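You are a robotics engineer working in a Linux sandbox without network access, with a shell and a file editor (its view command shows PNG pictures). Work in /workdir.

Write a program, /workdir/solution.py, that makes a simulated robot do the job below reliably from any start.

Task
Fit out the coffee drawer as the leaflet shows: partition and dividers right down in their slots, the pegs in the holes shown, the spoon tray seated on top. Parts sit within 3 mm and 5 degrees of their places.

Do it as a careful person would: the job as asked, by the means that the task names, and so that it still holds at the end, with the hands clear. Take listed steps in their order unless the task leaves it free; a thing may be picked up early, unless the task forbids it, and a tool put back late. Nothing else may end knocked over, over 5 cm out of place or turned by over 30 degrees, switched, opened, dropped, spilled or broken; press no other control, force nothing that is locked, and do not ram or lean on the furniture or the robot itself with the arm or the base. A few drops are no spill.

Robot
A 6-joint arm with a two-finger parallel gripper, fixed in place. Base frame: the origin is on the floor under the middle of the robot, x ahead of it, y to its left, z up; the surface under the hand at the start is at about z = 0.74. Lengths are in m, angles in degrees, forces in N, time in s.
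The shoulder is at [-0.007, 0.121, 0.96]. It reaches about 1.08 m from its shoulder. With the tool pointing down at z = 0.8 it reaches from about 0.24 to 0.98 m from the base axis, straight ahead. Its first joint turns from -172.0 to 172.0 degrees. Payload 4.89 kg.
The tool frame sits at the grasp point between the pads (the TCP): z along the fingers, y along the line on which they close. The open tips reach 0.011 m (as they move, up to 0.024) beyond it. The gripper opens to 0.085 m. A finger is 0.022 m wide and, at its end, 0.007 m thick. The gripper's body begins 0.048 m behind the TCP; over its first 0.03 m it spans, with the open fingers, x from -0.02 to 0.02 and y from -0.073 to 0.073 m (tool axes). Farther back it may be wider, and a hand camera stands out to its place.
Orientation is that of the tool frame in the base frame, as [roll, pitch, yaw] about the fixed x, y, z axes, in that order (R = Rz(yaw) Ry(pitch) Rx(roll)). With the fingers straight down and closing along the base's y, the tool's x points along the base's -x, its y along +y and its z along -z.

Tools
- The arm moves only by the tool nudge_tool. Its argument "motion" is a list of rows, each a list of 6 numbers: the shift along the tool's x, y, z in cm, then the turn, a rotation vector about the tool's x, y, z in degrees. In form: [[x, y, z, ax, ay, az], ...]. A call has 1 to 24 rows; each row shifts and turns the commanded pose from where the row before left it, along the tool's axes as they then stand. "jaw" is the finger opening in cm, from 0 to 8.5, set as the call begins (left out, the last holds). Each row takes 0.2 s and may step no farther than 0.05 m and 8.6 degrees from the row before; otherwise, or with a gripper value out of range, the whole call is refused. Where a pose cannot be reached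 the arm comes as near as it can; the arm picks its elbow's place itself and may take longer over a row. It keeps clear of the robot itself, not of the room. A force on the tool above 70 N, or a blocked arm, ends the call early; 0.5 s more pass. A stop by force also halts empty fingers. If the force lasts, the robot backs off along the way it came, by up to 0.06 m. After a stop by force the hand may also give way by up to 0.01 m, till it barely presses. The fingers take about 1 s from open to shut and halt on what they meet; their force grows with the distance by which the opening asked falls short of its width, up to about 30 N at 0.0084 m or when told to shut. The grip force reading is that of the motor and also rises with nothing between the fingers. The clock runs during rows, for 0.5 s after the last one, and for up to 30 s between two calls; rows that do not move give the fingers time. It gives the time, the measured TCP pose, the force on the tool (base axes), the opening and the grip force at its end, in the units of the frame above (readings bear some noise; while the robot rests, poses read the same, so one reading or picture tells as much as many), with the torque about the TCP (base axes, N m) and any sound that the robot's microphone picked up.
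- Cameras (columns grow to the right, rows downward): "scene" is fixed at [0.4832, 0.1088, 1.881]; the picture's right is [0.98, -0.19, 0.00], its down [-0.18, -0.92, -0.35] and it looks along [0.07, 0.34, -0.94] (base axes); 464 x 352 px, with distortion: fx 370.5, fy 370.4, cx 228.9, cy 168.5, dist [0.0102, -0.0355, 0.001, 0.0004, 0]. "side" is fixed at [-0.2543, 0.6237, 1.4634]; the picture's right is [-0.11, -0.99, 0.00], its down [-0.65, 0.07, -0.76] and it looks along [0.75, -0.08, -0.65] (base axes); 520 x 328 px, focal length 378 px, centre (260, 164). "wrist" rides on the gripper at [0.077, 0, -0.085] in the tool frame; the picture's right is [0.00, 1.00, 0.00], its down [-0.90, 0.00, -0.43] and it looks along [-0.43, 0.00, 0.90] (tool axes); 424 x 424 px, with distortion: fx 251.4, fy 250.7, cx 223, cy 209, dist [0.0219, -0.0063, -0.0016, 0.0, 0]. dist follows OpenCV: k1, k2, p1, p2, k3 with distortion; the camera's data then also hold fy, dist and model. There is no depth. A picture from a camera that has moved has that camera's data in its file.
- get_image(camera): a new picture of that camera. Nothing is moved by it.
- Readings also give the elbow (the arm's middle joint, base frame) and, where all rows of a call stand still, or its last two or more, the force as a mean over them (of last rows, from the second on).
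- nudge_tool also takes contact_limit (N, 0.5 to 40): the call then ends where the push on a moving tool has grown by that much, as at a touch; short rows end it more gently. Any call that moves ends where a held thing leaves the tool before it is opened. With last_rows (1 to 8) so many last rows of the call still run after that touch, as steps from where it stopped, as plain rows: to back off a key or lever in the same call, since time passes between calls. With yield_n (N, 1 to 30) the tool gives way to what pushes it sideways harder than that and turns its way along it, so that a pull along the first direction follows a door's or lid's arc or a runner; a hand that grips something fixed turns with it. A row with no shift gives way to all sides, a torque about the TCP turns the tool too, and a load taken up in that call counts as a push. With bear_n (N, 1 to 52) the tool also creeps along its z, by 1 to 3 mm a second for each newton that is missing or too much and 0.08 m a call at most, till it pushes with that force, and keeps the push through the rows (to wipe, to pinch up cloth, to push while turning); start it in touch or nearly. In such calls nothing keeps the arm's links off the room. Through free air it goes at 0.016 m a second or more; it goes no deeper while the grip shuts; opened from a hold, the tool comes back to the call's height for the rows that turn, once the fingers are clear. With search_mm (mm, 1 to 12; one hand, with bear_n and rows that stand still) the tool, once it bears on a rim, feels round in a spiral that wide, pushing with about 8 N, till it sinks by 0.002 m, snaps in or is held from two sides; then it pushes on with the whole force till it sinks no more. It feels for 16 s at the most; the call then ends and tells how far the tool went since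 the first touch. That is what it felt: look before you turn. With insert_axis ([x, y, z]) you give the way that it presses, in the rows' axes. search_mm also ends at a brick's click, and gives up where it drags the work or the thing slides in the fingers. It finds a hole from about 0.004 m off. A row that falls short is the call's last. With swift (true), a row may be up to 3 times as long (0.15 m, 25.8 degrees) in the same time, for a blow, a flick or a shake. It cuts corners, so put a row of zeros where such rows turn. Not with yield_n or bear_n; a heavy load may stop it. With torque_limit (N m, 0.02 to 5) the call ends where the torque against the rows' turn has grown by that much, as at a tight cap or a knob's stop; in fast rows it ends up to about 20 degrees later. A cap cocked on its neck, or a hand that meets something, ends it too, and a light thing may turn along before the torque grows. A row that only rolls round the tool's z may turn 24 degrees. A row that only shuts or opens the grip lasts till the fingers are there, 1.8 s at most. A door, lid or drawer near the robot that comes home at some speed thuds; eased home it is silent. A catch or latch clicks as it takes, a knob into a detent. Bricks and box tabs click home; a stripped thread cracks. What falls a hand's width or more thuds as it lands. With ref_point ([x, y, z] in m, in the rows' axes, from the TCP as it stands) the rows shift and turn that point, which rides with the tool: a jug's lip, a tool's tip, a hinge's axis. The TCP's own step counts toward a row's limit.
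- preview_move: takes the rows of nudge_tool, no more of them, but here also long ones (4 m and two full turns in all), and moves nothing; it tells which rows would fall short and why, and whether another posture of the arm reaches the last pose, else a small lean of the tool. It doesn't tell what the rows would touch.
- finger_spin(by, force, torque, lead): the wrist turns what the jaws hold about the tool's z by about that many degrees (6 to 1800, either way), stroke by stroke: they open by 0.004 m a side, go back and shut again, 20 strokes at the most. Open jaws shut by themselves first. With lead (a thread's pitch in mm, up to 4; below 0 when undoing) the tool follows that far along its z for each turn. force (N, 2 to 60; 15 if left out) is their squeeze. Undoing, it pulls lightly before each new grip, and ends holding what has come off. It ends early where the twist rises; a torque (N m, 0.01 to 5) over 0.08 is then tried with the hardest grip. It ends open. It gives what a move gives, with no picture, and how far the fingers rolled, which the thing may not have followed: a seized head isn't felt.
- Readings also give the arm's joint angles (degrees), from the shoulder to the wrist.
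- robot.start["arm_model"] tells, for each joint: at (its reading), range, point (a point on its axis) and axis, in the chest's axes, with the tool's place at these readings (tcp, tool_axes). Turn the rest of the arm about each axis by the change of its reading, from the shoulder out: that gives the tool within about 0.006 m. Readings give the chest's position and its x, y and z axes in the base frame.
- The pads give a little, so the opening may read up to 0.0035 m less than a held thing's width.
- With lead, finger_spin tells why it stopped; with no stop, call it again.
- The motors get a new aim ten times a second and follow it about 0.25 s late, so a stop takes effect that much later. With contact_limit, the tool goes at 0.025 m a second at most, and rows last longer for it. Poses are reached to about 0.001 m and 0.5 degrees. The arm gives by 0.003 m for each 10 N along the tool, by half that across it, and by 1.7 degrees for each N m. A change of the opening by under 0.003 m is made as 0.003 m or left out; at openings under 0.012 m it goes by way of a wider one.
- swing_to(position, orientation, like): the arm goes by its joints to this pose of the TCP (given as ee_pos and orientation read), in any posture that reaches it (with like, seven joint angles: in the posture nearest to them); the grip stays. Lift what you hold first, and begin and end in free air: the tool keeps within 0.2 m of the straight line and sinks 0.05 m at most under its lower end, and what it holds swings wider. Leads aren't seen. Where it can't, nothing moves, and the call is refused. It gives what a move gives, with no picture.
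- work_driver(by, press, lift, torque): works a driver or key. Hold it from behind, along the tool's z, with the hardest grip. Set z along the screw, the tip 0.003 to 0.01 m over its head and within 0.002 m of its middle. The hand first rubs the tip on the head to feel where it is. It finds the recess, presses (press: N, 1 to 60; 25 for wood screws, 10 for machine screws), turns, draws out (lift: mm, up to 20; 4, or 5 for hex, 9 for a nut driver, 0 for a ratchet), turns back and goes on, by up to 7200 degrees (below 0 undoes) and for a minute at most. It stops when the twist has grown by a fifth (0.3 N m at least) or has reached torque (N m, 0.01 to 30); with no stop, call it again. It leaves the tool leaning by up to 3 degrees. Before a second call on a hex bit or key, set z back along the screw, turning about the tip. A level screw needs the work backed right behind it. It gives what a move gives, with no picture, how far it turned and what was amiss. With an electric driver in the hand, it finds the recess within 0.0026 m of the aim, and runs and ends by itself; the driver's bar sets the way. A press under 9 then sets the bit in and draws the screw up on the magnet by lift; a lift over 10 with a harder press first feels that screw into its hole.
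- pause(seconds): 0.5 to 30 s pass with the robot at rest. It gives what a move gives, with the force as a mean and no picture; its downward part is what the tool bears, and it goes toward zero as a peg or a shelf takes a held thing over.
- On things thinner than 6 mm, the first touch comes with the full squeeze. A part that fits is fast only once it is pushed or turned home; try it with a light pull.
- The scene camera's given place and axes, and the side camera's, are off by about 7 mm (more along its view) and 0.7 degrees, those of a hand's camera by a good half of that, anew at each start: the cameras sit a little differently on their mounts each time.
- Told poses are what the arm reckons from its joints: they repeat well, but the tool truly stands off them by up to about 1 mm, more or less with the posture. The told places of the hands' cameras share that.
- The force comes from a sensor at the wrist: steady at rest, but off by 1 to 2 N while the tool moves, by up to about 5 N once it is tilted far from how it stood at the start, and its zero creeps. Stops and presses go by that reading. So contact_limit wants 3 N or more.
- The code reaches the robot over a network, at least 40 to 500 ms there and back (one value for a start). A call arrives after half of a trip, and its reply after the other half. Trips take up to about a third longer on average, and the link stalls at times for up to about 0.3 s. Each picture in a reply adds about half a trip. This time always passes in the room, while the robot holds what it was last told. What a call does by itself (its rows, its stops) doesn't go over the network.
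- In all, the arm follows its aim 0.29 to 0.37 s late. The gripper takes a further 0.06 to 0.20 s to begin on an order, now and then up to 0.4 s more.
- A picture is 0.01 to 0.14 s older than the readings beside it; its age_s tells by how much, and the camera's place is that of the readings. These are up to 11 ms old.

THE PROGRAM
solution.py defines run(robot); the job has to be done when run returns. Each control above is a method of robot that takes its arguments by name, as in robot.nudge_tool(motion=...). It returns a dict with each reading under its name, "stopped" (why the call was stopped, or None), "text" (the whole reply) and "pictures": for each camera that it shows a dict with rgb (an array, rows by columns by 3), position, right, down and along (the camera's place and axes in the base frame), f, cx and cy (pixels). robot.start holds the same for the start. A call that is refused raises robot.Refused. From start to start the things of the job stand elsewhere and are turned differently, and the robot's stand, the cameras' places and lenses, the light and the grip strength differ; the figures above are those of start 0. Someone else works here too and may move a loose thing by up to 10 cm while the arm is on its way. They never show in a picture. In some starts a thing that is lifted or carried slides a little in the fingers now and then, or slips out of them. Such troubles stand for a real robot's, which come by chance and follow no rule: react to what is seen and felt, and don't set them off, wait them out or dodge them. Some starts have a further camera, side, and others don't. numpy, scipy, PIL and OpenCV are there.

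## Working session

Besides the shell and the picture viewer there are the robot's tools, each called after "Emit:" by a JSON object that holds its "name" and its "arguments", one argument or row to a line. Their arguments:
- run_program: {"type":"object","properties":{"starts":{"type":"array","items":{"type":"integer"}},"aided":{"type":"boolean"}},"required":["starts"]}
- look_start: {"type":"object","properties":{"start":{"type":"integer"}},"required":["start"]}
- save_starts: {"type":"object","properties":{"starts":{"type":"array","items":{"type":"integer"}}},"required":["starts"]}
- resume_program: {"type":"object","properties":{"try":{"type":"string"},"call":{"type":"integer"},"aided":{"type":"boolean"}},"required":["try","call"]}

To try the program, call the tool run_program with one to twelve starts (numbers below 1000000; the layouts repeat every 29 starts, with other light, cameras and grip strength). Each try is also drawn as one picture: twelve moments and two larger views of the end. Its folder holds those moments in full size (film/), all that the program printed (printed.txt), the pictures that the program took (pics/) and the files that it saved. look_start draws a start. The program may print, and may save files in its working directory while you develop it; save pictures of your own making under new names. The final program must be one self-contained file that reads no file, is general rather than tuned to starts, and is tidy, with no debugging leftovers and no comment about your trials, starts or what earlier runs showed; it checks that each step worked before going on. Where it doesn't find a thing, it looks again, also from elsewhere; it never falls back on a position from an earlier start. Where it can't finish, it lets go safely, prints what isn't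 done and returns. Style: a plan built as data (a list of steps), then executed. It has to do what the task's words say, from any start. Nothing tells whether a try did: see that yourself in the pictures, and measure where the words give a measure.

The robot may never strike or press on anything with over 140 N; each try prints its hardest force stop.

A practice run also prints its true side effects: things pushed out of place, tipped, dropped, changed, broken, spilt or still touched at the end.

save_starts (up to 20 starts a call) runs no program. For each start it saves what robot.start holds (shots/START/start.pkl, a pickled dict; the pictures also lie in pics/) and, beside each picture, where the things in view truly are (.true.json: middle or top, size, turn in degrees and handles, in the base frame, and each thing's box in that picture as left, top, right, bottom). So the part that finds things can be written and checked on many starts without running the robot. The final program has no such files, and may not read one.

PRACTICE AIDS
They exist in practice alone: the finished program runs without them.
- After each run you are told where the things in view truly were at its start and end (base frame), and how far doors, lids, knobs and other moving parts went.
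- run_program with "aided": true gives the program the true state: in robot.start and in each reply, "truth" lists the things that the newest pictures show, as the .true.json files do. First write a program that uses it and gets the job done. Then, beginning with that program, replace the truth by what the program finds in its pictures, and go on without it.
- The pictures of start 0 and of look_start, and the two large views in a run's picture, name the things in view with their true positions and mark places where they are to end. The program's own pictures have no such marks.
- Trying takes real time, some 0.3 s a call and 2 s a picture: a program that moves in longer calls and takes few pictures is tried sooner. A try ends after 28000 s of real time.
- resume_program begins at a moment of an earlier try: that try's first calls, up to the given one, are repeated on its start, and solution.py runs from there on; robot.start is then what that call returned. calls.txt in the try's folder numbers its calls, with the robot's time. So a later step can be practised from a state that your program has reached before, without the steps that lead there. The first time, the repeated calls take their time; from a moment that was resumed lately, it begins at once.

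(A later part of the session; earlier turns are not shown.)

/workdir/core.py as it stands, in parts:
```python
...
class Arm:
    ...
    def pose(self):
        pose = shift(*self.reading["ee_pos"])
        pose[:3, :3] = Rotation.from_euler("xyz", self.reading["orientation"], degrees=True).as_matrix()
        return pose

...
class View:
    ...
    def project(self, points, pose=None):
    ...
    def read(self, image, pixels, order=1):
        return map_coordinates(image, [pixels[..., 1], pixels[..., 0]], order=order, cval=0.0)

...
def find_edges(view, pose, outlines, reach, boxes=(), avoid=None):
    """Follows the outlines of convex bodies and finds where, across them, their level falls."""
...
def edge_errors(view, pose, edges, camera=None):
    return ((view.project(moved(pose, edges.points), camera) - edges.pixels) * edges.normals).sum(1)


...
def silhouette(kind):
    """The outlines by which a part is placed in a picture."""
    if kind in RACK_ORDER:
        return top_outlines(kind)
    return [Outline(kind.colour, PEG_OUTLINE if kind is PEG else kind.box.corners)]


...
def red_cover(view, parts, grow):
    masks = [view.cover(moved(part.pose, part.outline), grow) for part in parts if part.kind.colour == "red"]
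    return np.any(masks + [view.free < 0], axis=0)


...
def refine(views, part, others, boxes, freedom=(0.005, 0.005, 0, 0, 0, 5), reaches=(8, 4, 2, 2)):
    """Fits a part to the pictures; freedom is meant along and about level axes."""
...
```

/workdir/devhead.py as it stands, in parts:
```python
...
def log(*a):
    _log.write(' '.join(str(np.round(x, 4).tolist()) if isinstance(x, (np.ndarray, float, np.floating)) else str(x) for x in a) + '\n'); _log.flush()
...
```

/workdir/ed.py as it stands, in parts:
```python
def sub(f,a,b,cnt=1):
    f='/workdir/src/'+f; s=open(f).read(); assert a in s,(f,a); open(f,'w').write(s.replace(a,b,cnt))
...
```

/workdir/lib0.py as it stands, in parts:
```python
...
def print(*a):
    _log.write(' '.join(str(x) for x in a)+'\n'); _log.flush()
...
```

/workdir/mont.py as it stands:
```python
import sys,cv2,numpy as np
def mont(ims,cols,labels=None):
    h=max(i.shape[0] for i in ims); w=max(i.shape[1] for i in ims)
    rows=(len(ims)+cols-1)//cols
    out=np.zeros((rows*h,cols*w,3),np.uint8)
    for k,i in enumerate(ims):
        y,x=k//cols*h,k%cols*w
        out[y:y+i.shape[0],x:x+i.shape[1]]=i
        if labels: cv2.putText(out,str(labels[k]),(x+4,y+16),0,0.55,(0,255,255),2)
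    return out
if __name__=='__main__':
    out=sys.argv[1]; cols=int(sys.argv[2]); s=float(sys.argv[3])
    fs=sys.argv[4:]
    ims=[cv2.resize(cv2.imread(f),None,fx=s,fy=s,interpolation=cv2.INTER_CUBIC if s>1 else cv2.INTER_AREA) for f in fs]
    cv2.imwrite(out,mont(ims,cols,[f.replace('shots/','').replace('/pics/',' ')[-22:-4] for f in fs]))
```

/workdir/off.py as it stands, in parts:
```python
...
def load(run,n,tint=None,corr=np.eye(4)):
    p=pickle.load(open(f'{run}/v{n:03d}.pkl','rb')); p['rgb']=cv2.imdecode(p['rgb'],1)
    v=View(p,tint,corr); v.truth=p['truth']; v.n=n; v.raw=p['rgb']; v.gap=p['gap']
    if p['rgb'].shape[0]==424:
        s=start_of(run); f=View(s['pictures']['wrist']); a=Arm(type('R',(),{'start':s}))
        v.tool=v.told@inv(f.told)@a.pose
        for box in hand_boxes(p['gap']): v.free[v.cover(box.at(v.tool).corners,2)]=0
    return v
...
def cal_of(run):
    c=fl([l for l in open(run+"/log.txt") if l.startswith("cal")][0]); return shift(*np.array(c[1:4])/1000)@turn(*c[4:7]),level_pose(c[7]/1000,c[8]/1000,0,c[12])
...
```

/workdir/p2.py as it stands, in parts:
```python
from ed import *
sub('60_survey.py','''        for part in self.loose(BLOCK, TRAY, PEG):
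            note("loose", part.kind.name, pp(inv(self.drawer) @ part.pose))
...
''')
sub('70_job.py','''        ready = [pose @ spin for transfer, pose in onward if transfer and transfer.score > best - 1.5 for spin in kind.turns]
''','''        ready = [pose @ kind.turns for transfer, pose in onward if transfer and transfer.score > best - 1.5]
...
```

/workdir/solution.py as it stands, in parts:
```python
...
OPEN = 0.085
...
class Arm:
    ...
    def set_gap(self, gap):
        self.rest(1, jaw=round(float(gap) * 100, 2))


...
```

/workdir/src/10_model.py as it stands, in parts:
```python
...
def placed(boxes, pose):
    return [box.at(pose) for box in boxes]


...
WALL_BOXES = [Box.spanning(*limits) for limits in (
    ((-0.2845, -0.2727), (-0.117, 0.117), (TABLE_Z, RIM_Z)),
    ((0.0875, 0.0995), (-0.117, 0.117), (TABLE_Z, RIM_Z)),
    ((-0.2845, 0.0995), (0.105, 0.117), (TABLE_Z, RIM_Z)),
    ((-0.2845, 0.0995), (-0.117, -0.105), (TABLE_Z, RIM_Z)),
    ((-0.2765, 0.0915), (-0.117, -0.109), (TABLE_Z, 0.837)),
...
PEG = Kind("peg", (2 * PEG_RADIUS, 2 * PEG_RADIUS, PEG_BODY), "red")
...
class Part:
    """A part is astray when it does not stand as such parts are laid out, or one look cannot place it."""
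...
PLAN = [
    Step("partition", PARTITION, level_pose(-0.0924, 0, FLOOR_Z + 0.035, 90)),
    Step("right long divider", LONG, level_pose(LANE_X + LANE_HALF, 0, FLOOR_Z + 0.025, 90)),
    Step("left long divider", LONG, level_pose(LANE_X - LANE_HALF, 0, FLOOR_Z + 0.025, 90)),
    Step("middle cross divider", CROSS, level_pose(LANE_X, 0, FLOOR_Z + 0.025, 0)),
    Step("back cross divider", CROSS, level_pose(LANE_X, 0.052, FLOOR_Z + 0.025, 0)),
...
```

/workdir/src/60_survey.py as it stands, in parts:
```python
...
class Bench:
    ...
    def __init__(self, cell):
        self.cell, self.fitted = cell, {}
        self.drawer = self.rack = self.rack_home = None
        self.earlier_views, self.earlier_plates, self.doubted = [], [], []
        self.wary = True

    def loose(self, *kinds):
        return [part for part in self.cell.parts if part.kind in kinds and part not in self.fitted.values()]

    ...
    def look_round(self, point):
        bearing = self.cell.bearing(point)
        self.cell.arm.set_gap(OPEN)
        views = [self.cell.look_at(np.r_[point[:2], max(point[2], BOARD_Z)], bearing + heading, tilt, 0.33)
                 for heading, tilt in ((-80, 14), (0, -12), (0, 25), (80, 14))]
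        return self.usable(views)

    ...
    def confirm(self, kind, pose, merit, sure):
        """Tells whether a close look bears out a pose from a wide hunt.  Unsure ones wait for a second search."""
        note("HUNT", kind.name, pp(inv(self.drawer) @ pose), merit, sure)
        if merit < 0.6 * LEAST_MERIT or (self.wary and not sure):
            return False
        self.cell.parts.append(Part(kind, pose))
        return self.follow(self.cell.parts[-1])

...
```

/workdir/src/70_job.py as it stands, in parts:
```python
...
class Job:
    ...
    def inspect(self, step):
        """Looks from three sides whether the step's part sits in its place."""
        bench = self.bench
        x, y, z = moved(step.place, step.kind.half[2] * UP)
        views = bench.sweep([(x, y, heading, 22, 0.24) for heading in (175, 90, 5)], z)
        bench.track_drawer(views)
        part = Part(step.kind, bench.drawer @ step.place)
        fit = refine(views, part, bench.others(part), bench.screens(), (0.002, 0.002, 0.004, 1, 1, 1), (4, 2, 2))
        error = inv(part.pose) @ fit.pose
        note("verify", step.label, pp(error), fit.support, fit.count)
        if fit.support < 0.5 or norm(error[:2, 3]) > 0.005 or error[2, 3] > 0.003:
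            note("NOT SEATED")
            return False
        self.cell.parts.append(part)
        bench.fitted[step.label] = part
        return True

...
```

```bash
cd /workdir && cat > e19.py <<'EOF'
import glob,os,re,collections,numpy as np
S=collections.defaultdict(list)
for run in sorted(glob.glob('runs/03[3-9]*')+glob.glob('runs/04*')):
    if not os.path.exists(run+'/log.txt'): continue
    L=[l for l in open(run+'/log.txt').read().split('\n') if not l.startswith('#')]
    for i,l in enumerate(L):
        if l.startswith('verify'):
            w=l.split(); k='peg' if 'peg' in l else 'tray' if 'tray' in l else 'cross' if 'cross' in l else 'long' if 'long' in l else 'part'
            v=[float(x) for x in re.findall(r'-?\d+\.?\d*',l[l.index('['):])]
            S['verify',k,not L[i+1].startswith('NOT SEATED')].append((v[6],np.hypot(v[0],v[1]),v[2],run[5:]))
        if l.startswith('seen'):
            v=[float(x) for x in re.findall(r'-?\d+\.?\d*',l[l.index('['):])]
            S['seen',l[5:9],v[6]>0.55 and v[7]>=40].append((v[6],v[7],0,run[5:]))
for k in sorted(S):
    a=sorted(S[k]); 
    if k[2]: print(k,len(a),'low',[(round(x[0],2),x[3]) for x in a[:3]],'maxxy/mincount',round(max(x[1] for x in a),1),round(min(x[1] for x in a),1),'z',round(min(x[2] for x in a),1),round(max(x[2] for x in a),1))
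    else: print(k,len(a),'high',[(round(x[0],2),round(x[1],1),x[2],x[3]) for x in a[-4:]])
EOF
python3 e19.py
```

```text
('seen', 'cros', False) 1 high [(0.06, 23.0, 0, '044_start14')]
('seen', 'cros', True) 142 low [(0.86, '044_start66'), (0.87, '044_start14'), (0.88, '040_start66')] maxxy/mincount 411.0 259.0 z 0 0
('seen', 'long', False) 1 high [(0.06, 24.0, 0, '035_start13')]
('seen', 'long', True) 118 low [(0.68, '037_start17'), (0.7, '044_start66'), (0.78, '044_start20')] maxxy/mincount 450.0 245.0 z 0 0
('seen', 'part', True) 64 low [(0.59, '044_start20'), (0.94, '038_start69'), (0.95, '035_start6')] maxxy/mincount 473.0 245.0 z 0 0
('seen', 'peg ', False) 8 high [(0.47, 50.0, 0, '048_start16'), (0.51, 54.0, 0, '049_start16'), (0.53, 52.0, 0, '049_start16'), (0.55, 58.0, 0, '048_start16')]
('seen', 'peg ', True) 327 low [(0.55, '048_start16'), (0.56, '048_start0'), (0.57, '044_start20')] maxxy/mincount 158.0 56.0 z 0 0
('seen', 'spoo', False) 3 high [(0.0, 0.0, 0, '038_start65'), (0.0, 0.0, 0, '038_start69'), (0.31, 135.0, 0, '033_start59')]
('seen', 'spoo', True) 91 low [(0.75, '035_start5'), (0.83, '033_start53'), (0.85, '035_start5')] maxxy/mincount 529.0 335.0 z 0 0
('verify', 'cross', False) 12 high [(0.1, np.float64(5.5), 0.1, '034_start46'), (0.24, np.float64(0.5), 0.4, '044_start3'), (0.27, np.float64(0.3), 4.1, '035_start3'), (0.29, np.float64(0.6), 1.6, '044_start66')]
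('verify', 'cross', True) 137 low [(0.85, '038_start69'), (0.86, '034_start46'), (0.86, '040_start70')] maxxy/mincount 2.8 0.0 z -1.1 1.6
('verify', 'long', False) 15 high [(0.05, np.float64(3.8), -3.7, '038_start66'), (0.05, np.float64(3.8), 2.4, '039_start61'), (0.05, np.float64(1.7), 1.1, '037_start17'), (0.08, np.float64(4.1), 3.2, '034_start46')]
('verify', 'long', True) 109 low [(0.96, '034_start36'), (0.96, '035_start13'), (0.96, '039_start61')] maxxy/mincount 1.8 0.1 z -1.0 1.1
('verify', 'part', False) 10 high [(0.03, np.float64(1.0), 2.9, '034_start49'), (0.04, np.float64(0.6), 1.5, '035_start14'), (0.04, np.float64(0.1), 0.6, '039_start61'), (0.05, np.float64(1.5), -0.1, '035_start5')]
('verify', 'part', True) 56 low [(0.71, '038_start67'), (0.72, '038_start63'), (0.72, '033_start54')] maxxy/mincount 0.9 0.0 z -1.0 1.1
('verify', 'peg', False) 23 high [(0.0, np.float64(0.0), 0.0, '048_start16'), (0.0, np.float64(0.0), 0.0, '048_start16'), (0.02, np.float64(0.8), -0.3, '035_start1'), (0.08, np.float64(1.0), -0.1, '038_start72')]
('verify', 'peg', True) 172 low [(0.53, '038_start64'), (0.56, '038_start64'), (0.57, '038_start62')] maxxy/mincount 1.7 0.0 z -2.9 -0.3
('verify', 'tray', False) 1 high [(0.0, np.float64(0.0), 0.0, '044_start66')]
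('verify', 'tray', True) 40 low [(0.67, '038_start69'), (0.69, '038_start65'), (0.7, '038_start64')] maxxy/mincount 3.7 0.0 z -1.2 2.1
```

```bash
cd /workdir && cat >> e19.py <<'EOF'
print(np.histogram([x[0] for x in S['verify','peg',True]],bins=np.arange(.5,1.01,.05))[0])
EOF
python3 e19.py | tail -1; grep -E -B8 "^verify .*peg" runs/038_start64/log.txt | grep -E "image|verify" | cut -c1-120 | tr '\n' ' '
```

```text
[ 1  7 23 49 47 31 11  3  0  0]
#305 image wrist #307 image wrist #309 image wrist verify back left peg [-0.3, -0.5, -0.9] [0.45, 1.12, 0.0] 0.6866 149 #327 image wrist #329 image wrist #331 image wrist verify back right peg [1.6, -0.3, -1.5] [0.65, -0.66, -0.0] 0.6109 146 #349 image wrist #351 image wrist #353 image wrist verify front left peg [0.8, -0.3, -2.5] [-0.07, 0.93, 0.0] 0.5648 122 #381 image wrist #383 image wrist #385 image wrist #387 image wrist verify front right peg [-0.2, -0.1, -1.4] [0.82, 0.46, 0.0] 0.5265 129 
```

```bash
cd /workdir && cat > e20.py <<'EOF'
from off import *
run='runs/038_start64'; C,D=cal_of(run)
V=[load(run,n,None,C) for n in (383,385,387)]
parts=[Part(s.kind,D@s.place) for s in PLAN[:9]]; p=Part(PEG,D@PLAN[9].place)
boxes=placed(WALL_BOXES,D)+[b for q in parts if q.kind.colour!='red' for b in q.boxes]
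fit=refine(V,p,parts,boxes,(0.002, 0.002, 0.004, 1, 1, 1), (4, 2, 2)); print(fit.support,fit.count)
ims=[]
for v in V:
    e=find_edges(v,fit.pose,silhouette(PEG),2,boxes,red_cover(v,parts,1)); err=edge_errors(v,fit.pose,e)
    c=v.project(fit.pose[None,:3,3])[0].astype(int); x0,y0=c-45
    im=cv2.resize(np.ascontiguousarray(v.raw[y0:y0+90,x0:x0+90,::-1]),None,fx=5,fy=5,interpolation=cv2.INTER_CUBIC)
    for q,r in zip(e.pixels,err): cv2.circle(im,tuple(((q-(x0,y0)+.5)*5).astype(int)),2,(0,255,0) if abs(r)<1 else (255,0,0),-1)
    ims.append(im); print(e.tried,len(err),(abs(err)<1).sum())
cv2.imwrite('v/a.png',np.hstack(ims))
EOF
python3 e20.py
```

```text
0.7047244094488189 179
66 55 45
124 104 86
65 64 49
```

View /workdir/v/a.png

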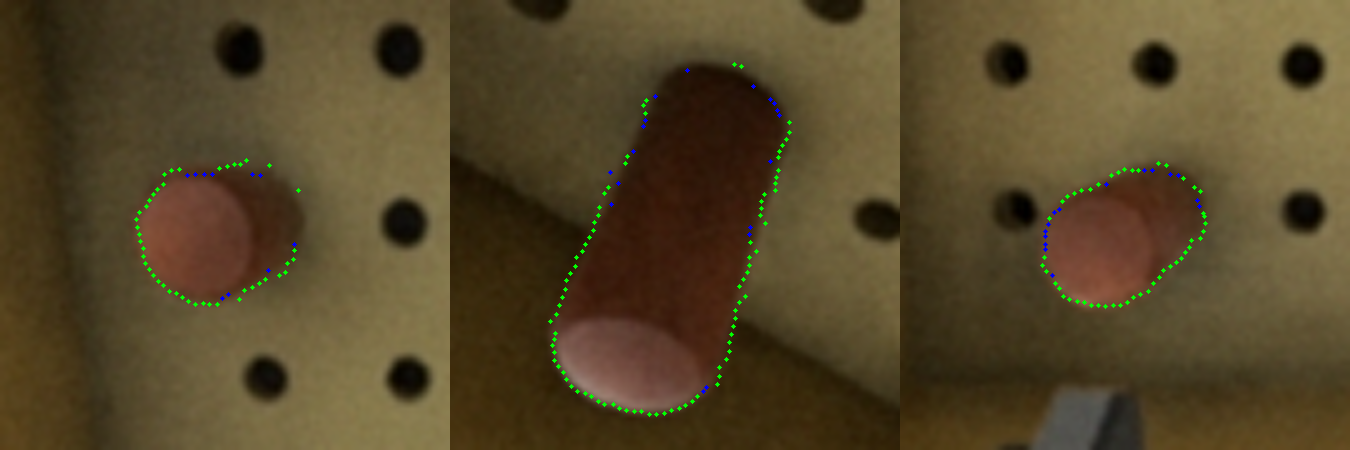

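```bash
cd /workdir && cat > p.py <<'EOF'
from ed import *
sub('70_job.py', '''        if fit.support < 0.5 or norm(error[:2, 3]) > 0.005 or error[2, 3] > 0.003:
''', '''        if fit.support < (0.35 if step.kind is PEG else 0.5) or norm(error[:2, 3]) > 0.005 or error[2, 3] > 0.003:
''')
sub('60_survey.py', '        self.wary = True\n\n    def loose', '        self.vain_searches = 0\n\n    def loose')
sub('60_survey.py', '''        bearing = self.cell.bearing(point)
        self.cell.arm.set_gap(OPEN)
''', '''        """Pictures of a point from four sides, which change after each search that has found nothing."""
        bearing = self.cell.bearing(point) + (0, 30, -30)[self.vain_searches % 3]
        self.cell.arm.set_gap(OPEN)
''')
sub('60_survey.py', '(self.wary and not sure)', 'not (sure or self.vain_searches)')
sub('60_survey.py', '''                self.wary = True
                return
        self.wary = False
''', '''                self.vain_searches = 0
                return
        self.vain_searches += 1
''')
EOF
python3 p.py; grep -n "wary" src/*.py x*.py; python3 build.py final && python3 lint.py && awk 'length>120' solution.py | wc -l; cp solution.py final_v4.py; md5sum solution.py; diff final_v3.py final_v4.py
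```

```text
unknown attrs ['SIGNS']
unused [] []
0
add0c74d291b6749774ccf8d63dba3e3  solution.py
208c208
<     """A part is astray when it does not stand as such parts are laid out."""
---
>     """A part is astray when it does not stand as such parts are laid out, or one look cannot place it."""
1315c1315
<     """Shallow grips across a peg, and grips from head to pin."""
---
>     """Shallow grips across a peg, grips on its very ends, and grips from head to pin."""
1319c1319,1321
<     for aside, past in product((0, -0.004, 0.004, -0.008, 0.008), (0.0085, 0.006, 0.003)):
---
>     for tilt, end, sign in product((35, 45), (1, -1), (1, -1)):
>         yield grip_at((0, 0, end * (PEG_BODY / 2 - 0.006)), sign * (90 + end * (tilt - 90)), 2 * PEG_RADIUS, 0.022, 24)
>     for aside, past, roll in product((0, -0.004, 0.004, -0.008, 0.008), (0.0085, 0.006, 0.003), (90, -90)):
1321c1323
<         yield grip._replace(tool=shift(z=-PIN_LENGTH / 2) @ turn(x=90) @ grip.tool)
---
>         yield grip._replace(tool=shift(z=-PIN_LENGTH / 2) @ turn(x=roll) @ grip.tool)
1526c1528
<         self.wary = True
---
>         self.vain_searches = 0
1667c1669
<         """Forgets a part that was not seen from above; the second time at one place, looks from all round."""
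---
>         """Forgets a part that a close look missed; the second time at one place, goes by a look from all round."""
1670,1672c1672
<         if again:
<             self.follow(part)
<         else:
---
>         if not again:
1673a1674,1675
>         elif self.follow(part):
>             self.cell.parts[-1].astray = True
1699c1701,1702
<         bearing = self.cell.bearing(point)
---
>         """Pictures of a point from four sides, which change after each search that has found nothing."""
>         bearing = self.cell.bearing(point) + (0, 30, -30)[self.vain_searches % 3]
1732c1735
<         if merit < 0.6 * LEAST_MERIT or (self.wary and not sure):
---
>         if merit < 0.6 * LEAST_MERIT or not (sure or self.vain_searches):
1751c1754
<                 self.wary = True
---
>                 self.vain_searches = 0
1753c1756
<         self.wary = False
---
>         self.vain_searches += 1
2230c2233
<         if fit.support < 0.5 or norm(error[:2, 3]) > 0.005 or error[2, 3] > 0.003:
---
>         if fit.support < (0.35 if step.kind is PEG else 0.5) or norm(error[:2, 3]) > 0.005 or error[2, 3] > 0.003:
```

Emit:
{"name": "run_program", "arguments": {
  "starts": [85,86,87,88,89,90,91,92,93,94,95,96],
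  "aided": false
}}

```text
start 85: the program ran to its end; ended at 1117 s after 460 calls; force stops 0; side effects: none; picture: runs/050_start85/film.png
truly, at the start (base frame, m): coffee drawer middle [0.526, 0.427, 0.793], turned -41.0 degrees; drawer partition middle [0.326, 0.652, 0.781], turned 40.0 degrees; long divider middle [0.303, 0.68, 0.771], turned 40.0 degrees; long divider middle [0.28, 0.707, 0.771], turned 40.0 degrees; cross divider middle [0.257, 0.735, 0.771], turned 40.0 degrees; cross divider middle [0.234, 0.763, 0.771], turned 40.0 degrees; cross divider middle [0.21, 0.79, 0.771], turned 40.0 degrees; saucer peg middle [0.602, 0.063, 0.774], turned -42.0 degrees; saucer peg middle [0.783, 0.302, 0.783], turned -37.0 degrees; saucer peg middle [0.816, 0.344, 0.783], turned -37.0 degrees; saucer peg middle [0.881, 0.246, 0.774], turned -96.0 degrees; spoon tray middle [0.823, 0.13, 0.754], turned 54.0 degrees; slotted divider holder middle [0.268, 0.721, 0.75], turned -50.0 degrees
truly, at the end (base frame, m): coffee drawer middle [0.526, 0.427, 0.793], turned -41.0 degrees; drawer partition middle [0.545, 0.449, 0.787], turned 49.0 degrees; long divider middle [0.496, 0.491, 0.777], turned 49.0 degrees; long divider middle [0.452, 0.529, 0.777], turned 49.0 degrees; cross divider middle [0.474, 0.51, 0.777], turned -41.0 degrees; cross divider middle [0.508, 0.549, 0.777], turned -41.0 degrees; cross divider middle [0.44, 0.471, 0.777], turned -41.0 degrees; saucer peg middle [0.682, 0.393, 0.787], turned -56.0 degrees; saucer peg middle [0.546, 0.383, 0.787], turned -43.0 degrees; saucer peg middle [0.619, 0.32, 0.787], turned -67.0 degrees; saucer peg middle [0.609, 0.455, 0.787], turned -110.0 degrees; spoon tray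 middle [0.474, 0.51, 0.808], turned 139.0 degrees; leaflet middle [0.681, 0.645, 0.949], turned -37.0 degrees; slotted divider holder middle [0.268, 0.721, 0.75], turned -50.0 degrees
The drawer is fitted out.

start 86: the program ran to its end; ended at 1048 s after 468 calls; force stops 0; side effects: none; picture: runs/050_start86/film.png
truly, at the start (base frame, m): coffee drawer middle [0.641, -0.065, 0.793], turned -86.0 degrees; drawer partition middle [0.636, 0.212, 0.781], turned -4.0 degrees; long divider middle [0.639, 0.248, 0.771], turned -4.0 degrees; long divider middle [0.641, 0.284, 0.771], turned -4.0 degrees; cross divider middle [0.644, 0.32, 0.771], turned -4.0 degrees; cross divider middle [0.647, 0.356, 0.771], turned -4.0 degrees; cross divider middle [0.649, 0.392, 0.771], turned -4.0 degrees; saucer peg middle [0.52, -0.314, 0.774], turned -114.0 degrees; saucer peg middle [0.722, -0.287, 0.751], turned -55.0 degrees; saucer peg middle [0.782, -0.397, 0.751], turned 179.0 degrees; saucer peg middle [0.829, -0.337, 0.783], turned -93.0 degrees; spoon tray middle [0.748, -0.501, 0.754], turned 35.0 degrees
truly, at the end (base frame, m): coffee drawer middle [0.642, -0.069, 0.793], turned -86.0 degrees; drawer partition middle [0.67, -0.068, 0.787], turned 4.0 degrees; long divider middle [0.666, -0.003, 0.777], turned 4.0 degrees; long divider middle [0.662, 0.055, 0.777], turned 4.0 degrees; cross divider middle [0.664, 0.026, 0.777], turned -86.0 degrees; cross divider middle [0.716, 0.029, 0.777], turned -86.0 degrees; cross divider middle [0.612, 0.023, 0.777], turned -86.0 degrees; saucer peg middle [0.727, -0.204, 0.787], turned -84.0 degrees; saucer peg middle [0.631, -0.211, 0.787], turned 64.0 degrees; saucer peg middle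 [0.625, -0.114, 0.787], turned -42.0 degrees; saucer peg middle [0.72, -0.109, 0.787], turned -108.0 degrees; spoon tray middle [0.664, 0.026, 0.808], turned 94.0 degrees; slotted divider holder middle [0.643, 0.302, 0.75], turned -94.0 degrees; leaflet middle [0.938, -0.025, 0.949], turned -82.0 degrees
The drawer is fitted out.

start 87: the program ran to its end; ended at 1004 s after 439 calls; force stops 0; side effects: none; picture: runs/050_start87/film.png
truly, at the start (base frame, m): coffee drawer middle [0.564, 0.464, 0.793], turned -44.0 degrees; drawer partition middle [0.324, 0.658, 0.781], turned 33.0 degrees; long divider middle [0.305, 0.689, 0.771], turned 33.0 degrees; long divider middle [0.285, 0.719, 0.771], turned 33.0 degrees; cross divider middle [0.266, 0.749, 0.771], turned 33.0 degrees; cross divider middle [0.246, 0.779, 0.771], turned 33.0 degrees; cross divider middle [0.226, 0.809, 0.771], turned 33.0 degrees; saucer peg middle [0.691, 0.199, 0.751], turned -46.0 degrees; saucer peg middle [0.824, 0.213, 0.774], turned 97.0 degrees; saucer peg middle [0.814, 0.327, 0.783], turned -46.0 degrees; saucer peg middle [0.938, 0.515, 0.774], turned -103.0 degrees; spoon tray middle [0.959, 0.22, 0.754], turned -158.0 degrees; drilled peg block middle [0.794, 0.308, 0.75], turned -46.0 degrees
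truly, at the end (base frame, m): coffee drawer middle [0.564, 0.462, 0.793], turned -44.0 degrees; drawer partition middle [0.583, 0.481, 0.787], turned 46.0 degrees; long divider middle [0.537, 0.527, 0.777], turned 46.0 degrees; long divider middle [0.495, 0.568, 0.777], turned 46.0 degrees; cross divider middle [0.516, 0.547, 0.777], turned -44.0 degrees; cross divider middle [0.552, 0.585, 0.777], turned -45.0 degrees; cross divider middle [0.48, 0.51, 0.777], turned -44.0 degrees; saucer peg middle [0.65, 0.349, 0.787], turned 17.0 degrees; saucer peg middle [0.648, 0.485, 0.787], turned 80.0 degrees; saucer peg middle [0.717, 0.418, 0.787], turned -76.0 degrees; saucer peg middle [0.581, 0.417, 0.787], turned 3.0 degrees; spoon tray middle [0.516, 0.547, 0.808], turned -44.0 degrees
The drawer is fitted out.

start 88: the program ran to its end; ended at 910 s after 433 calls; force stops 0; side effects: none; picture: runs/050_start88/film.png
truly, at the start (base frame, m): coffee drawer middle [0.541, 0.446, 0.793], turned -39.0 degrees; drawer partition middle [0.378, 0.667, 0.781], turned 44.0 degrees; long divider middle [0.353, 0.693, 0.771], turned 44.0 degrees; long divider middle [0.328, 0.719, 0.771], turned 44.0 degrees; cross divider middle [0.303, 0.745, 0.771], turned 44.0 degrees; cross divider middle [0.278, 0.771, 0.771], turned 44.0 degrees; cross divider middle [0.253, 0.797, 0.771], turned 44.0 degrees; saucer peg middle [0.644, 0.175, 0.774], turned -176.0 degrees; saucer peg middle [0.773, 0.272, 0.783], turned -39.0 degrees; saucer peg middle [0.807, 0.314, 0.783], turned -39.0 degrees; saucer peg middle [0.888, 0.326, 0.751], turned -129.0 degrees; spoon tray middle [0.897, 0.156, 0.754], turned -116.0 degrees; slotted divider holder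 middle [0.315, 0.732, 0.75], turned -46.0 degrees
truly, at the end (base frame, m): coffee drawer middle [0.54, 0.446, 0.793], turned -39.0 degrees; drawer partition middle [0.557, 0.468, 0.787], turned 51.0 degrees; long divider middle [0.507, 0.508, 0.777], turned 51.0 degrees; long divider middle [0.462, 0.545, 0.777], turned 51.0 degrees; cross divider middle [0.485, 0.527, 0.777], turned -39.0 degrees; cross divider middle [0.517, 0.567, 0.777], turned -39.0 degrees; cross divider middle [0.451, 0.486, 0.777], turned -39.0 degrees; saucer peg middle [0.562, 0.403, 0.787], turned 153.0 degrees; saucer peg middle [0.622, 0.477, 0.787], turned -55.0 degrees; saucer peg middle [0.696, 0.417, 0.787], turned -70.0 degrees; saucer peg middle [0.636, 0.342, 0.787], turned 174.0 degrees; spoon tray middle [0.485, 0.527, 0.808], turned -39.0 degrees; slotted divider holder middle [0.316, 0.732, 0.75], turned -46.0 degrees
The drawer is fitted out.

start 89: the program ran to its end; ended at 1043 s after 401 calls; force stops 0; side effects: none; picture: runs/050_start89/film.png
truly, at the start (base frame, m): coffee drawer middle [0.469, 0.401, 0.793], turned -46.0 degrees; drawer partition middle [0.3, 0.592, 0.781], turned 53.0 degrees; long divider middle [0.271, 0.613, 0.771], turned 53.0 degrees; long divider middle [0.243, 0.635, 0.771], turned 53.0 degrees; cross divider middle [0.214, 0.657, 0.771], turned 53.0 degrees; cross divider middle [0.185, 0.679, 0.771], turned 53.0 degrees; cross divider middle [0.157, 0.7, 0.771], turned 53.0 degrees; saucer peg middle [0.562, 0.032, 0.774], turned 169.0 degrees; saucer peg middle [0.696, 0.229, 0.783], turned -51.0 degrees; saucer peg middle [0.764, 0.143, 0.774], turned -77.0 degrees; saucer peg middle [0.826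, 0.387, 0.774], turned 99.0 degrees; spoon tray middle [0.879, 0.217, 0.754], turned -40.0 degrees; slotted divider holder middle [0.228, 0.646, 0.75], turned -37.0 degrees
truly, at the end (base frame, m): coffee drawer middle [0.469, 0.401, 0.793], turned -46.0 degrees; drawer partition middle [0.489, 0.42, 0.787], turned 44.0 degrees; long divider middle [0.443, 0.467, 0.777], turned 44.0 degrees; long divider middle [0.402, 0.509, 0.777], turned 44.0 degrees; cross divider middle [0.423, 0.488, 0.777], turned -46.0 degrees; cross divider middle [0.46, 0.524, 0.777], turned -46.0 degrees; cross divider middle [0.386, 0.451, 0.777], turned -45.0 degrees; saucer peg middle [0.621, 0.354, 0.787], turned 153.0 degrees; saucer peg middle [0.485, 0.355, 0.787], turned -66.0 degrees; saucer peg middle [0.554, 0.423, 0.787], turned -92.0 degrees; saucer peg middle [0.552, 0.287, 0.787], turned 90.0 degrees; spoon tray middle [0.423, 0.487, 0.808], turned -46.0 degrees; slotted divider holder middle [0.228, 0.646, 0.75], turned -37.0 degrees; leaflet middle [0.681, 0.645, 0.949], turned -37.0 degrees
The drawer is fitted out.

start 90: the program ran to its end; ended at 908 s after 398 calls; force stops 0; side effects: none; picture: runs/050_start90/film.png
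truly, at the start (base frame, m): coffee drawer middle [0.661, -0.064, 0.793], turned -82.0 degrees; drawer partition middle [0.683, 0.209, 0.781], turned 18.0 degrees; long divider middle [0.672, 0.244, 0.771], turned 18.0 degrees; long divider middle [0.661, 0.278, 0.771], turned 18.0 degrees; cross divider middle [0.65, 0.312, 0.771], turned 18.0 degrees; cross divider middle [0.639, 0.346, 0.771], turned 18.0 degrees; cross divider middle [0.628, 0.381, 0.771], turned 18.0 degrees; saucer peg middle [0.465, -0.379, 0.774], turned -107.0 degrees; saucer peg middle [0.566, -0.376, 0.774], turned 170.0 degrees; saucer peg middle [0.864, -0.349, 0.774], turned 117.0 degrees; saucer peg middle [0.89, -0.292, 0.774], turned -102.0 degrees; spoon tray middle [0.695, -0.489, 0.754], turned -70.0 degrees; leaflet middle [0.938, -0.025, 0.949], turned -82.0 degrees; drilled peg block middle [0.702, -0.336, 0.75], turned -82.0 degrees
truly, at the end (base frame, m): coffee drawer middle [0.66, -0.064, 0.793], turned -82.0 degrees; drawer partition middle [0.688, -0.061, 0.787], turned 8.0 degrees; long divider middle [0.679, 0.004, 0.777], turned 8.0 degrees; long divider middle [0.671, 0.062, 0.777], turned 8.0 degrees; cross divider middle [0.676, 0.033, 0.777], turned -82.0 degrees; cross divider middle [0.727, 0.039, 0.777], turned -82.0 degrees; cross divider middle [0.624, 0.025, 0.777], turned -82.0 degrees; saucer peg middle [0.647, -0.111, 0.787], turned -109.0 degrees; saucer peg middle [0.742, -0.098, 0.787], turned 170.0 degrees; saucer peg middle [0.755, -0.192, 0.787], turned 86.0 degrees; saucer peg middle [0.66, -0.206, 0.787], turned -87.0 degrees; spoon tray middle [0.676, 0.033, 0.808], turned -82.0 degrees; slotted divider holder middle [0.656, 0.295,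 0.75], turned -72.0 degrees; leaflet middle [0.938, -0.025, 0.949], turned -82.0 degrees
The drawer is fitted out.

start 91: the program ran to its end; ended at 1145 s after 536 calls; force stops 0; side effects: none; picture: runs/050_start91/film.png
truly, at the start (base frame, m): coffee drawer middle [0.492, 0.4, 0.793], turned -40.0 degrees; drawer partition middle [0.329, 0.65, 0.781], turned 22.0 degrees; long divider middle [0.316, 0.684, 0.771], turned 22.0 degrees; long divider middle [0.302, 0.717, 0.771], turned 22.0 degrees; cross divider middle [0.289, 0.751, 0.771], turned 22.0 degrees; cross divider middle [0.276, 0.784, 0.771], turned 22.0 degrees; cross divider middle [0.263, 0.817, 0.771], turned 22.0 degrees; saucer peg middle [0.618, 0.177, 0.774], turned 146.0 degrees; saucer peg middle [0.834, 0.23, 0.774], turned -180.0 degrees; saucer peg middle [0.745, 0.155, 0.774], turned -78.0 degrees; saucer peg middle [0.843, 0.435, 0.774], turned -96.0 degrees; spoon tray middle [0.876, 0.129, 0.754], turned 110.0 degrees; drilled peg block middle [0.734, 0.259, 0.75], turned -37.0 degrees
truly, at the end (base frame, m): coffee drawer middle [0.492, 0.4, 0.793], turned -40.0 degrees; drawer partition middle [0.51, 0.421, 0.787], turned 50.0 degrees; long divider middle [0.462, 0.463, 0.777], turned 50.0 degrees; long divider middle [0.417, 0.501, 0.777], turned 50.0 degrees; cross divider middle [0.439, 0.482, 0.777], turned -40.0 degrees; cross divider middle [0.473, 0.522, 0.777], turned -40.0 degrees; cross divider middle [0.406, 0.442, 0.777], turned -40.0 degrees; saucer peg middle [0.513, 0.356, 0.787], turned 162.0 degrees; saucer peg middle [0.575, 0.429, 0.787], turned 153.0 degrees; saucer peg middle [0.648, 0.366, 0.787], turned -109.0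 degrees; saucer peg middle [0.586, 0.293, 0.787], turned 85.0 degrees; spoon tray middle [0.44, 0.482, 0.808], turned 139.0 degrees; leaflet middle [0.679, 0.648, 0.949], turned -37.0 degrees; slotted divider holder middle [0.296, 0.734, 0.75], turned -68.0 degrees
front cross divider: stopped in row 3: the held thing left the tool; the commanded pose is now the measured one
front cross divider: stopped in row 3: the held thing left the tool; the commanded pose is now the measured one
back left peg: stopped in row 5: the held thing left the tool; the commanded pose is now the measured one
front right peg: stopped in row 1: the held thing left the tool; the commanded pose is now the measured one
The drawer is fitted out.

start 92: the program ran to its end; ended at 1294 s after 532 calls; force stops 0; side effects: none; picture: runs/050_start92/film.png
truly, at the start (base frame, m): coffee drawer middle [0.536, 0.449, 0.793], turned -39.0 degrees; drawer partition middle [0.285, 0.571, 0.781], turned 41.0 degrees; long divider middle [0.262, 0.598, 0.771], turned 41.0 degrees; long divider middle [0.238, 0.625, 0.771], turned 41.0 degrees; cross divider middle [0.215, 0.653, 0.771], turned 41.0 degrees; cross divider middle [0.191, 0.68, 0.771], turned 41.0 degrees; cross divider middle [0.168, 0.707, 0.771], turned 41.0 degrees; saucer peg middle [0.588, 0.147, 0.774], turned 3.0 degrees; saucer peg middle [0.694, 0.217, 0.783], turned -47.0 degrees; saucer peg middle [0.734, 0.254, 0.783], turned -47.0 degrees; saucer peg middle [0.86, 0.428, 0.774], turned 10.0 degrees; spoon tray middle [0.888, 0.25, 0.754], turned -21.0 degrees; drilled peg block middle [0.714, 0.235, 0.75], turned -47.0 degrees
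truly, at the end (base frame, m): coffee drawer middle [0.536, 0.449, 0.793], turned -39.0 degrees; drawer partition middle [0.554, 0.471, 0.787], turned 51.0 degrees; long divider middle [0.504, 0.511, 0.777], turned 51.0 degrees; long divider middle [0.458, 0.548, 0.777], turned 51.0 degrees; cross divider middle [0.481, 0.53, 0.777], turned -40.0 degrees; cross divider middle [0.514, 0.57, 0.777], turned -39.0 degrees; cross divider middle [0.448, 0.489, 0.777], turned -39.0 degrees; saucer peg middle [0.558, 0.406, 0.787], turned -12.0 degrees; saucer peg middle [0.692, 0.419, 0.787], turned -78.0 degrees; saucer peg middle [0.618, 0.48, 0.787], turned -67.0 degrees; saucer peg middle [0.632, 0.345, 0.787], turned -129.0 degrees; spoon tray middle [0.482, 0.53, 0.808], turned -39.0 degrees; slotted divider holder middle [0.227, 0.639, 0.75], turned -49.0 degrees
back left peg: stopped in row 3: the held thing left the tool; the commanded pose is now the measured one
front right peg: stopped in row 15: the held thing left the tool; the commanded pose is now the measured one
front right peg: the peg is not where it was
The drawer is fitted out.

start 93: the program ran to its end; ended at 980 s after 456 calls; force stops 0; side effects: none; picture: runs/050_start93/film.png
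truly, at the start (base frame, m): coffee drawer middle [0.661, -0.064, 0.793], turned -82.0 degrees; drawer partition middle [0.612, 0.203, 0.781], turned -13.0 degrees; long divider middle [0.62, 0.238, 0.771], turned -13.0 degrees; long divider middle [0.628, 0.273, 0.771], turned -13.0 degrees; cross divider middle [0.636, 0.308, 0.771], turned -13.0 degrees; cross divider middle [0.644, 0.343, 0.771], turned -13.0 degrees; cross divider middle [0.651, 0.378, 0.771], turned -13.0 degrees; saucer peg middle [0.622, -0.347, 0.783], turned -82.0 degrees; saucer peg middle [0.643, -0.403, 0.774], turned -146.0 degrees; saucer peg middle [0.91, -0.278, 0.774], turned -70.0 degrees; saucer peg middle [0.864, -0.287, 0.774], turned 35.0 degrees; spoon tray middle [0.816, -0.51, 0.754], turned 168.0 degrees; slotted divider holder middle [0.632, 0.29, 0.75], turned -103.0 degrees; leaflet middle [0.938, -0.025, 0.949], turned -82.0 degrees
truly, at the end (base frame, m): coffee drawer middle [0.66, -0.065, 0.793], turned -82.0 degrees; drawer partition middle [0.686, -0.061, 0.787], turned 8.0 degrees; long divider middle [0.678, 0.003, 0.777], turned 8.0 degrees; long divider middle [0.67, 0.061, 0.777], turned 8.0 degrees; cross divider middle [0.674, 0.032, 0.777], turned -83.0 degrees; cross divider middle [0.726, 0.039, 0.777], turned -83.0 degrees; cross divider middle [0.623, 0.025, 0.777], turned -82.0 degrees; saucer peg middle [0.753, -0.193, 0.787], turned -97.0 degrees; saucer peg middle [0.74, -0.098, 0.787], turned -146.0 degrees; saucer peg middle [0.658, -0.206, 0.787], turned 125.0 degrees; saucer peg middle [0.645, -0.111, 0.787], turned -40.0 degrees; spoon tray middle [0.674, 0.032, 0.808], turned -82.0 degrees; slotted divider holder middle [0.632,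 0.291, 0.75], turned -103.0 degrees; leaflet middle [0.938, -0.025, 0.949], turned -82.0 degrees
left long divider: stopped in row 3: the held thing left the tool; the commanded pose is now the measured one
The drawer is fitted out.

start 94: the program ran to its end; ended at 926 s after 428 calls; force stops 0; side effects: none; picture: runs/050_start94/film.png
truly, at the start (base frame, m): coffee drawer middle [0.509, 0.432, 0.793], turned -46.0 degrees; drawer partition middle [0.317, 0.618, 0.781], turned 36.0 degrees; long divider middle [0.296, 0.647, 0.771], turned 36.0 degrees; long divider middle [0.274, 0.676, 0.771], turned 36.0 degrees; cross divider middle [0.253, 0.705, 0.771], turned 36.0 degrees; cross divider middle [0.232, 0.734, 0.771], turned 36.0 degrees; cross divider middle [0.21, 0.763, 0.771], turned 36.0 degrees; saucer peg middle [0.743, 0.331, 0.774], turned 50.0 degrees; saucer peg middle [0.725, 0.188, 0.783], turned -50.0 degrees; saucer peg middle [0.713, 0.27, 0.774], turned -145.0 degrees; saucer peg middle [0.871, 0.317, 0.774], turned 25.0 degrees; spoon tray middle [0.858, 0.094, 0.754], turned -41.0 degrees; leaflet middle [0.681, 0.645, 0.949], turned -37.0 degrees
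truly, at the end (base frame, m): coffee drawer middle [0.509, 0.432, 0.793], turned -46.0 degrees; drawer partition middle [0.529, 0.452, 0.787], turned 44.0 degrees; long divider middle [0.484, 0.498, 0.777], turned 44.0 degrees; long divider middle [0.443, 0.54, 0.777], turned 44.0 degrees; cross divider middle [0.463, 0.519, 0.777], turned -46.0 degrees; cross divider middle [0.501, 0.555, 0.777], turned -46.0 degrees; cross divider middle [0.426, 0.483, 0.777], turned -46.0 degrees; saucer peg middle [0.592, 0.317, 0.787], turned 63.0 degrees; saucer peg middle [0.594, 0.453, 0.787], turned -66.0 degrees; saucer peg middle [0.661, 0.384, 0.787], turned 171.0 degrees; saucer peg middle [0.525, 0.386, 0.787], turned -5.0 degrees; spoon tray middle [0.464, 0.519, 0.808], turned -46.0 degrees; slotted divider holder middle [0.264, 0.691, 0.75], turned -54.0 degrees; leaflet middle [0.681, 0.645, 0.949], turned -37.0 degrees
The drawer is fitted out.

start 95: the program ran to its end; ended at 953 s after 433 calls; force stops 0; side effects: none; picture: runs/050_start95/film.png
truly, at the start (base frame, m): coffee drawer middle [0.516, 0.427, 0.793], turned -41.0 degrees; drawer partition middle [0.329, 0.618, 0.781], turned 26.0 degrees; long divider middle [0.313, 0.65, 0.771], turned 26.0 degrees; long divider middle [0.297, 0.683, 0.771], turned 26.0 degrees; cross divider middle [0.281, 0.715, 0.771], turned 26.0 degrees; cross divider middle [0.265, 0.747, 0.771], turned 26.0 degrees; cross divider middle [0.249, 0.78, 0.771], turned 26.0 degrees; saucer peg middle [0.702, 0.172, 0.774], turned -113.0 degrees; saucer peg middle [0.765, 0.29, 0.783], turned -43.0 degrees; saucer peg middle [0.845, 0.228, 0.774], turned 57.0 degrees; saucer peg middle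 [0.893, 0.403, 0.774], turned 69.0 degrees; spoon tray middle [0.81, 0.06, 0.754], turned 180.0 degrees; leaflet middle [0.681, 0.645, 0.949], turned -37.0 degrees; slotted divider holder middle [0.289, 0.699, 0.75], turned -64.0 degrees
truly, at the end (base frame, m): coffee drawer middle [0.515, 0.426, 0.793], turned -41.0 degrees; drawer partition middle [0.534, 0.448, 0.787], turned 49.0 degrees; long divider middle [0.485, 0.49, 0.777], turned 49.0 degrees; long divider middle [0.44, 0.528, 0.777], turned 49.0 degrees; cross divider middle [0.463, 0.509, 0.777], turned -41.0 degrees; cross divider middle [0.497, 0.548, 0.777], turned -40.0 degrees; cross divider middle [0.429, 0.47, 0.777], turned -40.0 degrees; saucer peg middle [0.535, 0.382, 0.787], turned -129.0 degrees; saucer peg middle [0.671, 0.392, 0.787], turned -74.0 degrees; saucer peg middle [0.598, 0.455, 0.787], turned 47.0 degrees; saucer peg middle [0.608, 0.319, 0.787], turned -11.0 degrees; spoon tray middle [0.463, 0.51, 0.808], turned 139.0 degrees; slotted divider holder middle [0.289, 0.699, 0.75], turned -64.0 degrees; leaflet middle [0.681, 0.645, 0.949], turned -37.0 degrees
The drawer is fitted out.

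start 96: the program ran to its end; ended at 922 s after 435 calls; force stops 0; side effects: none; picture: runs/050_start96/film.png
truly, at the start (base frame, m): coffee drawer middle [0.683, -0.215, 0.793], turned -85.0 degrees; drawer partition middle [0.737, 0.066, 0.781], turned 20.0 degrees; long divider middle [0.725, 0.099, 0.771], turned 20.0 degrees; long divider middle [0.713, 0.133, 0.771], turned 20.0 degrees; cross divider middle [0.701, 0.167, 0.771], turned 20.0 degrees; cross divider middle [0.689, 0.201, 0.771], turned 20.0 degrees; cross divider middle [0.676, 0.235, 0.771], turned 20.0 degrees; saucer peg middle [0.722, -0.584, 0.774], turned -163.0 degrees; saucer peg middle [0.7, -0.488, 0.783], turned -85.0 degrees; saucer peg middle [0.754, -0.483, 0.783], turned -85.0 degrees; saucer peg middle [0.762, -0.515, 0.751], turned 98.0 degrees; spoon tray middle [0.896, -0.62, 0.754], turned 51.0 degrees; slotted divider holder middle [0.707, 0.15, 0.75], turned -70.0 degrees
truly, at the end (base frame, m): coffee drawer middle [0.681, -0.214, 0.793], turned -86.0 degrees; drawer partition middle [0.709, -0.212, 0.787], turned 4.0 degrees; long divider middle [0.703, -0.147, 0.777], turned 4.0 degrees; long divider middle [0.699, -0.089, 0.777], turned 4.0 degrees; cross divider middle [0.701, -0.118, 0.777], turned -86.0 degrees; cross divider middle [0.753, -0.115, 0.777], turned -86.0 degrees; cross divider middle [0.649, -0.122, 0.777], turned -86.0 degrees; saucer peg middle [0.759, -0.253, 0.787], turned -164.0 degrees; saucer peg middle [0.766, -0.349, 0.787], turned -101.0 degrees; saucer peg middle [0.663, -0.259, 0.787], turned -86.0 degrees; saucer peg middle [0.67, -0.355, 0.787], turned -112.0 degrees; spoon tray middle [0.702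, -0.119, 0.808], turned -86.0 degrees; slotted divider holder middle [0.707, 0.15, 0.75], turned -70.0 degrees
The drawer is fitted out.
```

```bash
cd /workdir && md5sum solution.py final_v4.py && wc -l solution.py && python3 -c "import ast;ast.parse(open('solution.py').read());print('ok')" && ls runs | grep 050 && ls runs/050_start91 && cat runs/050_start91/printed.txt
```

```text
add0c74d291b6749774ccf8d63dba3e3  solution.py
add0c74d291b6749774ccf8d63dba3e3  final_v4.py
2267 solution.py
ok
050_start85
050_start86
050_start87
050_start88
050_start89
050_start90
050_start91
050_start92
050_start93
050_start94
050_start95
050_start96
calls.txt
film
film.png
pics
printed.txt
solution.py
front cross divider: stopped in row 3: the held thing left the tool; the commanded pose is now the measured one
front cross divider: stopped in row 3: the held thing left the tool; the commanded pose is now the measured one
back left peg: stopped in row 5: the held thing left the tool; the commanded pose is now the measured one
front right peg: stopped in row 1: the held thing left the tool; the commanded pose is now the measured one
The drawer is fitted out.
```

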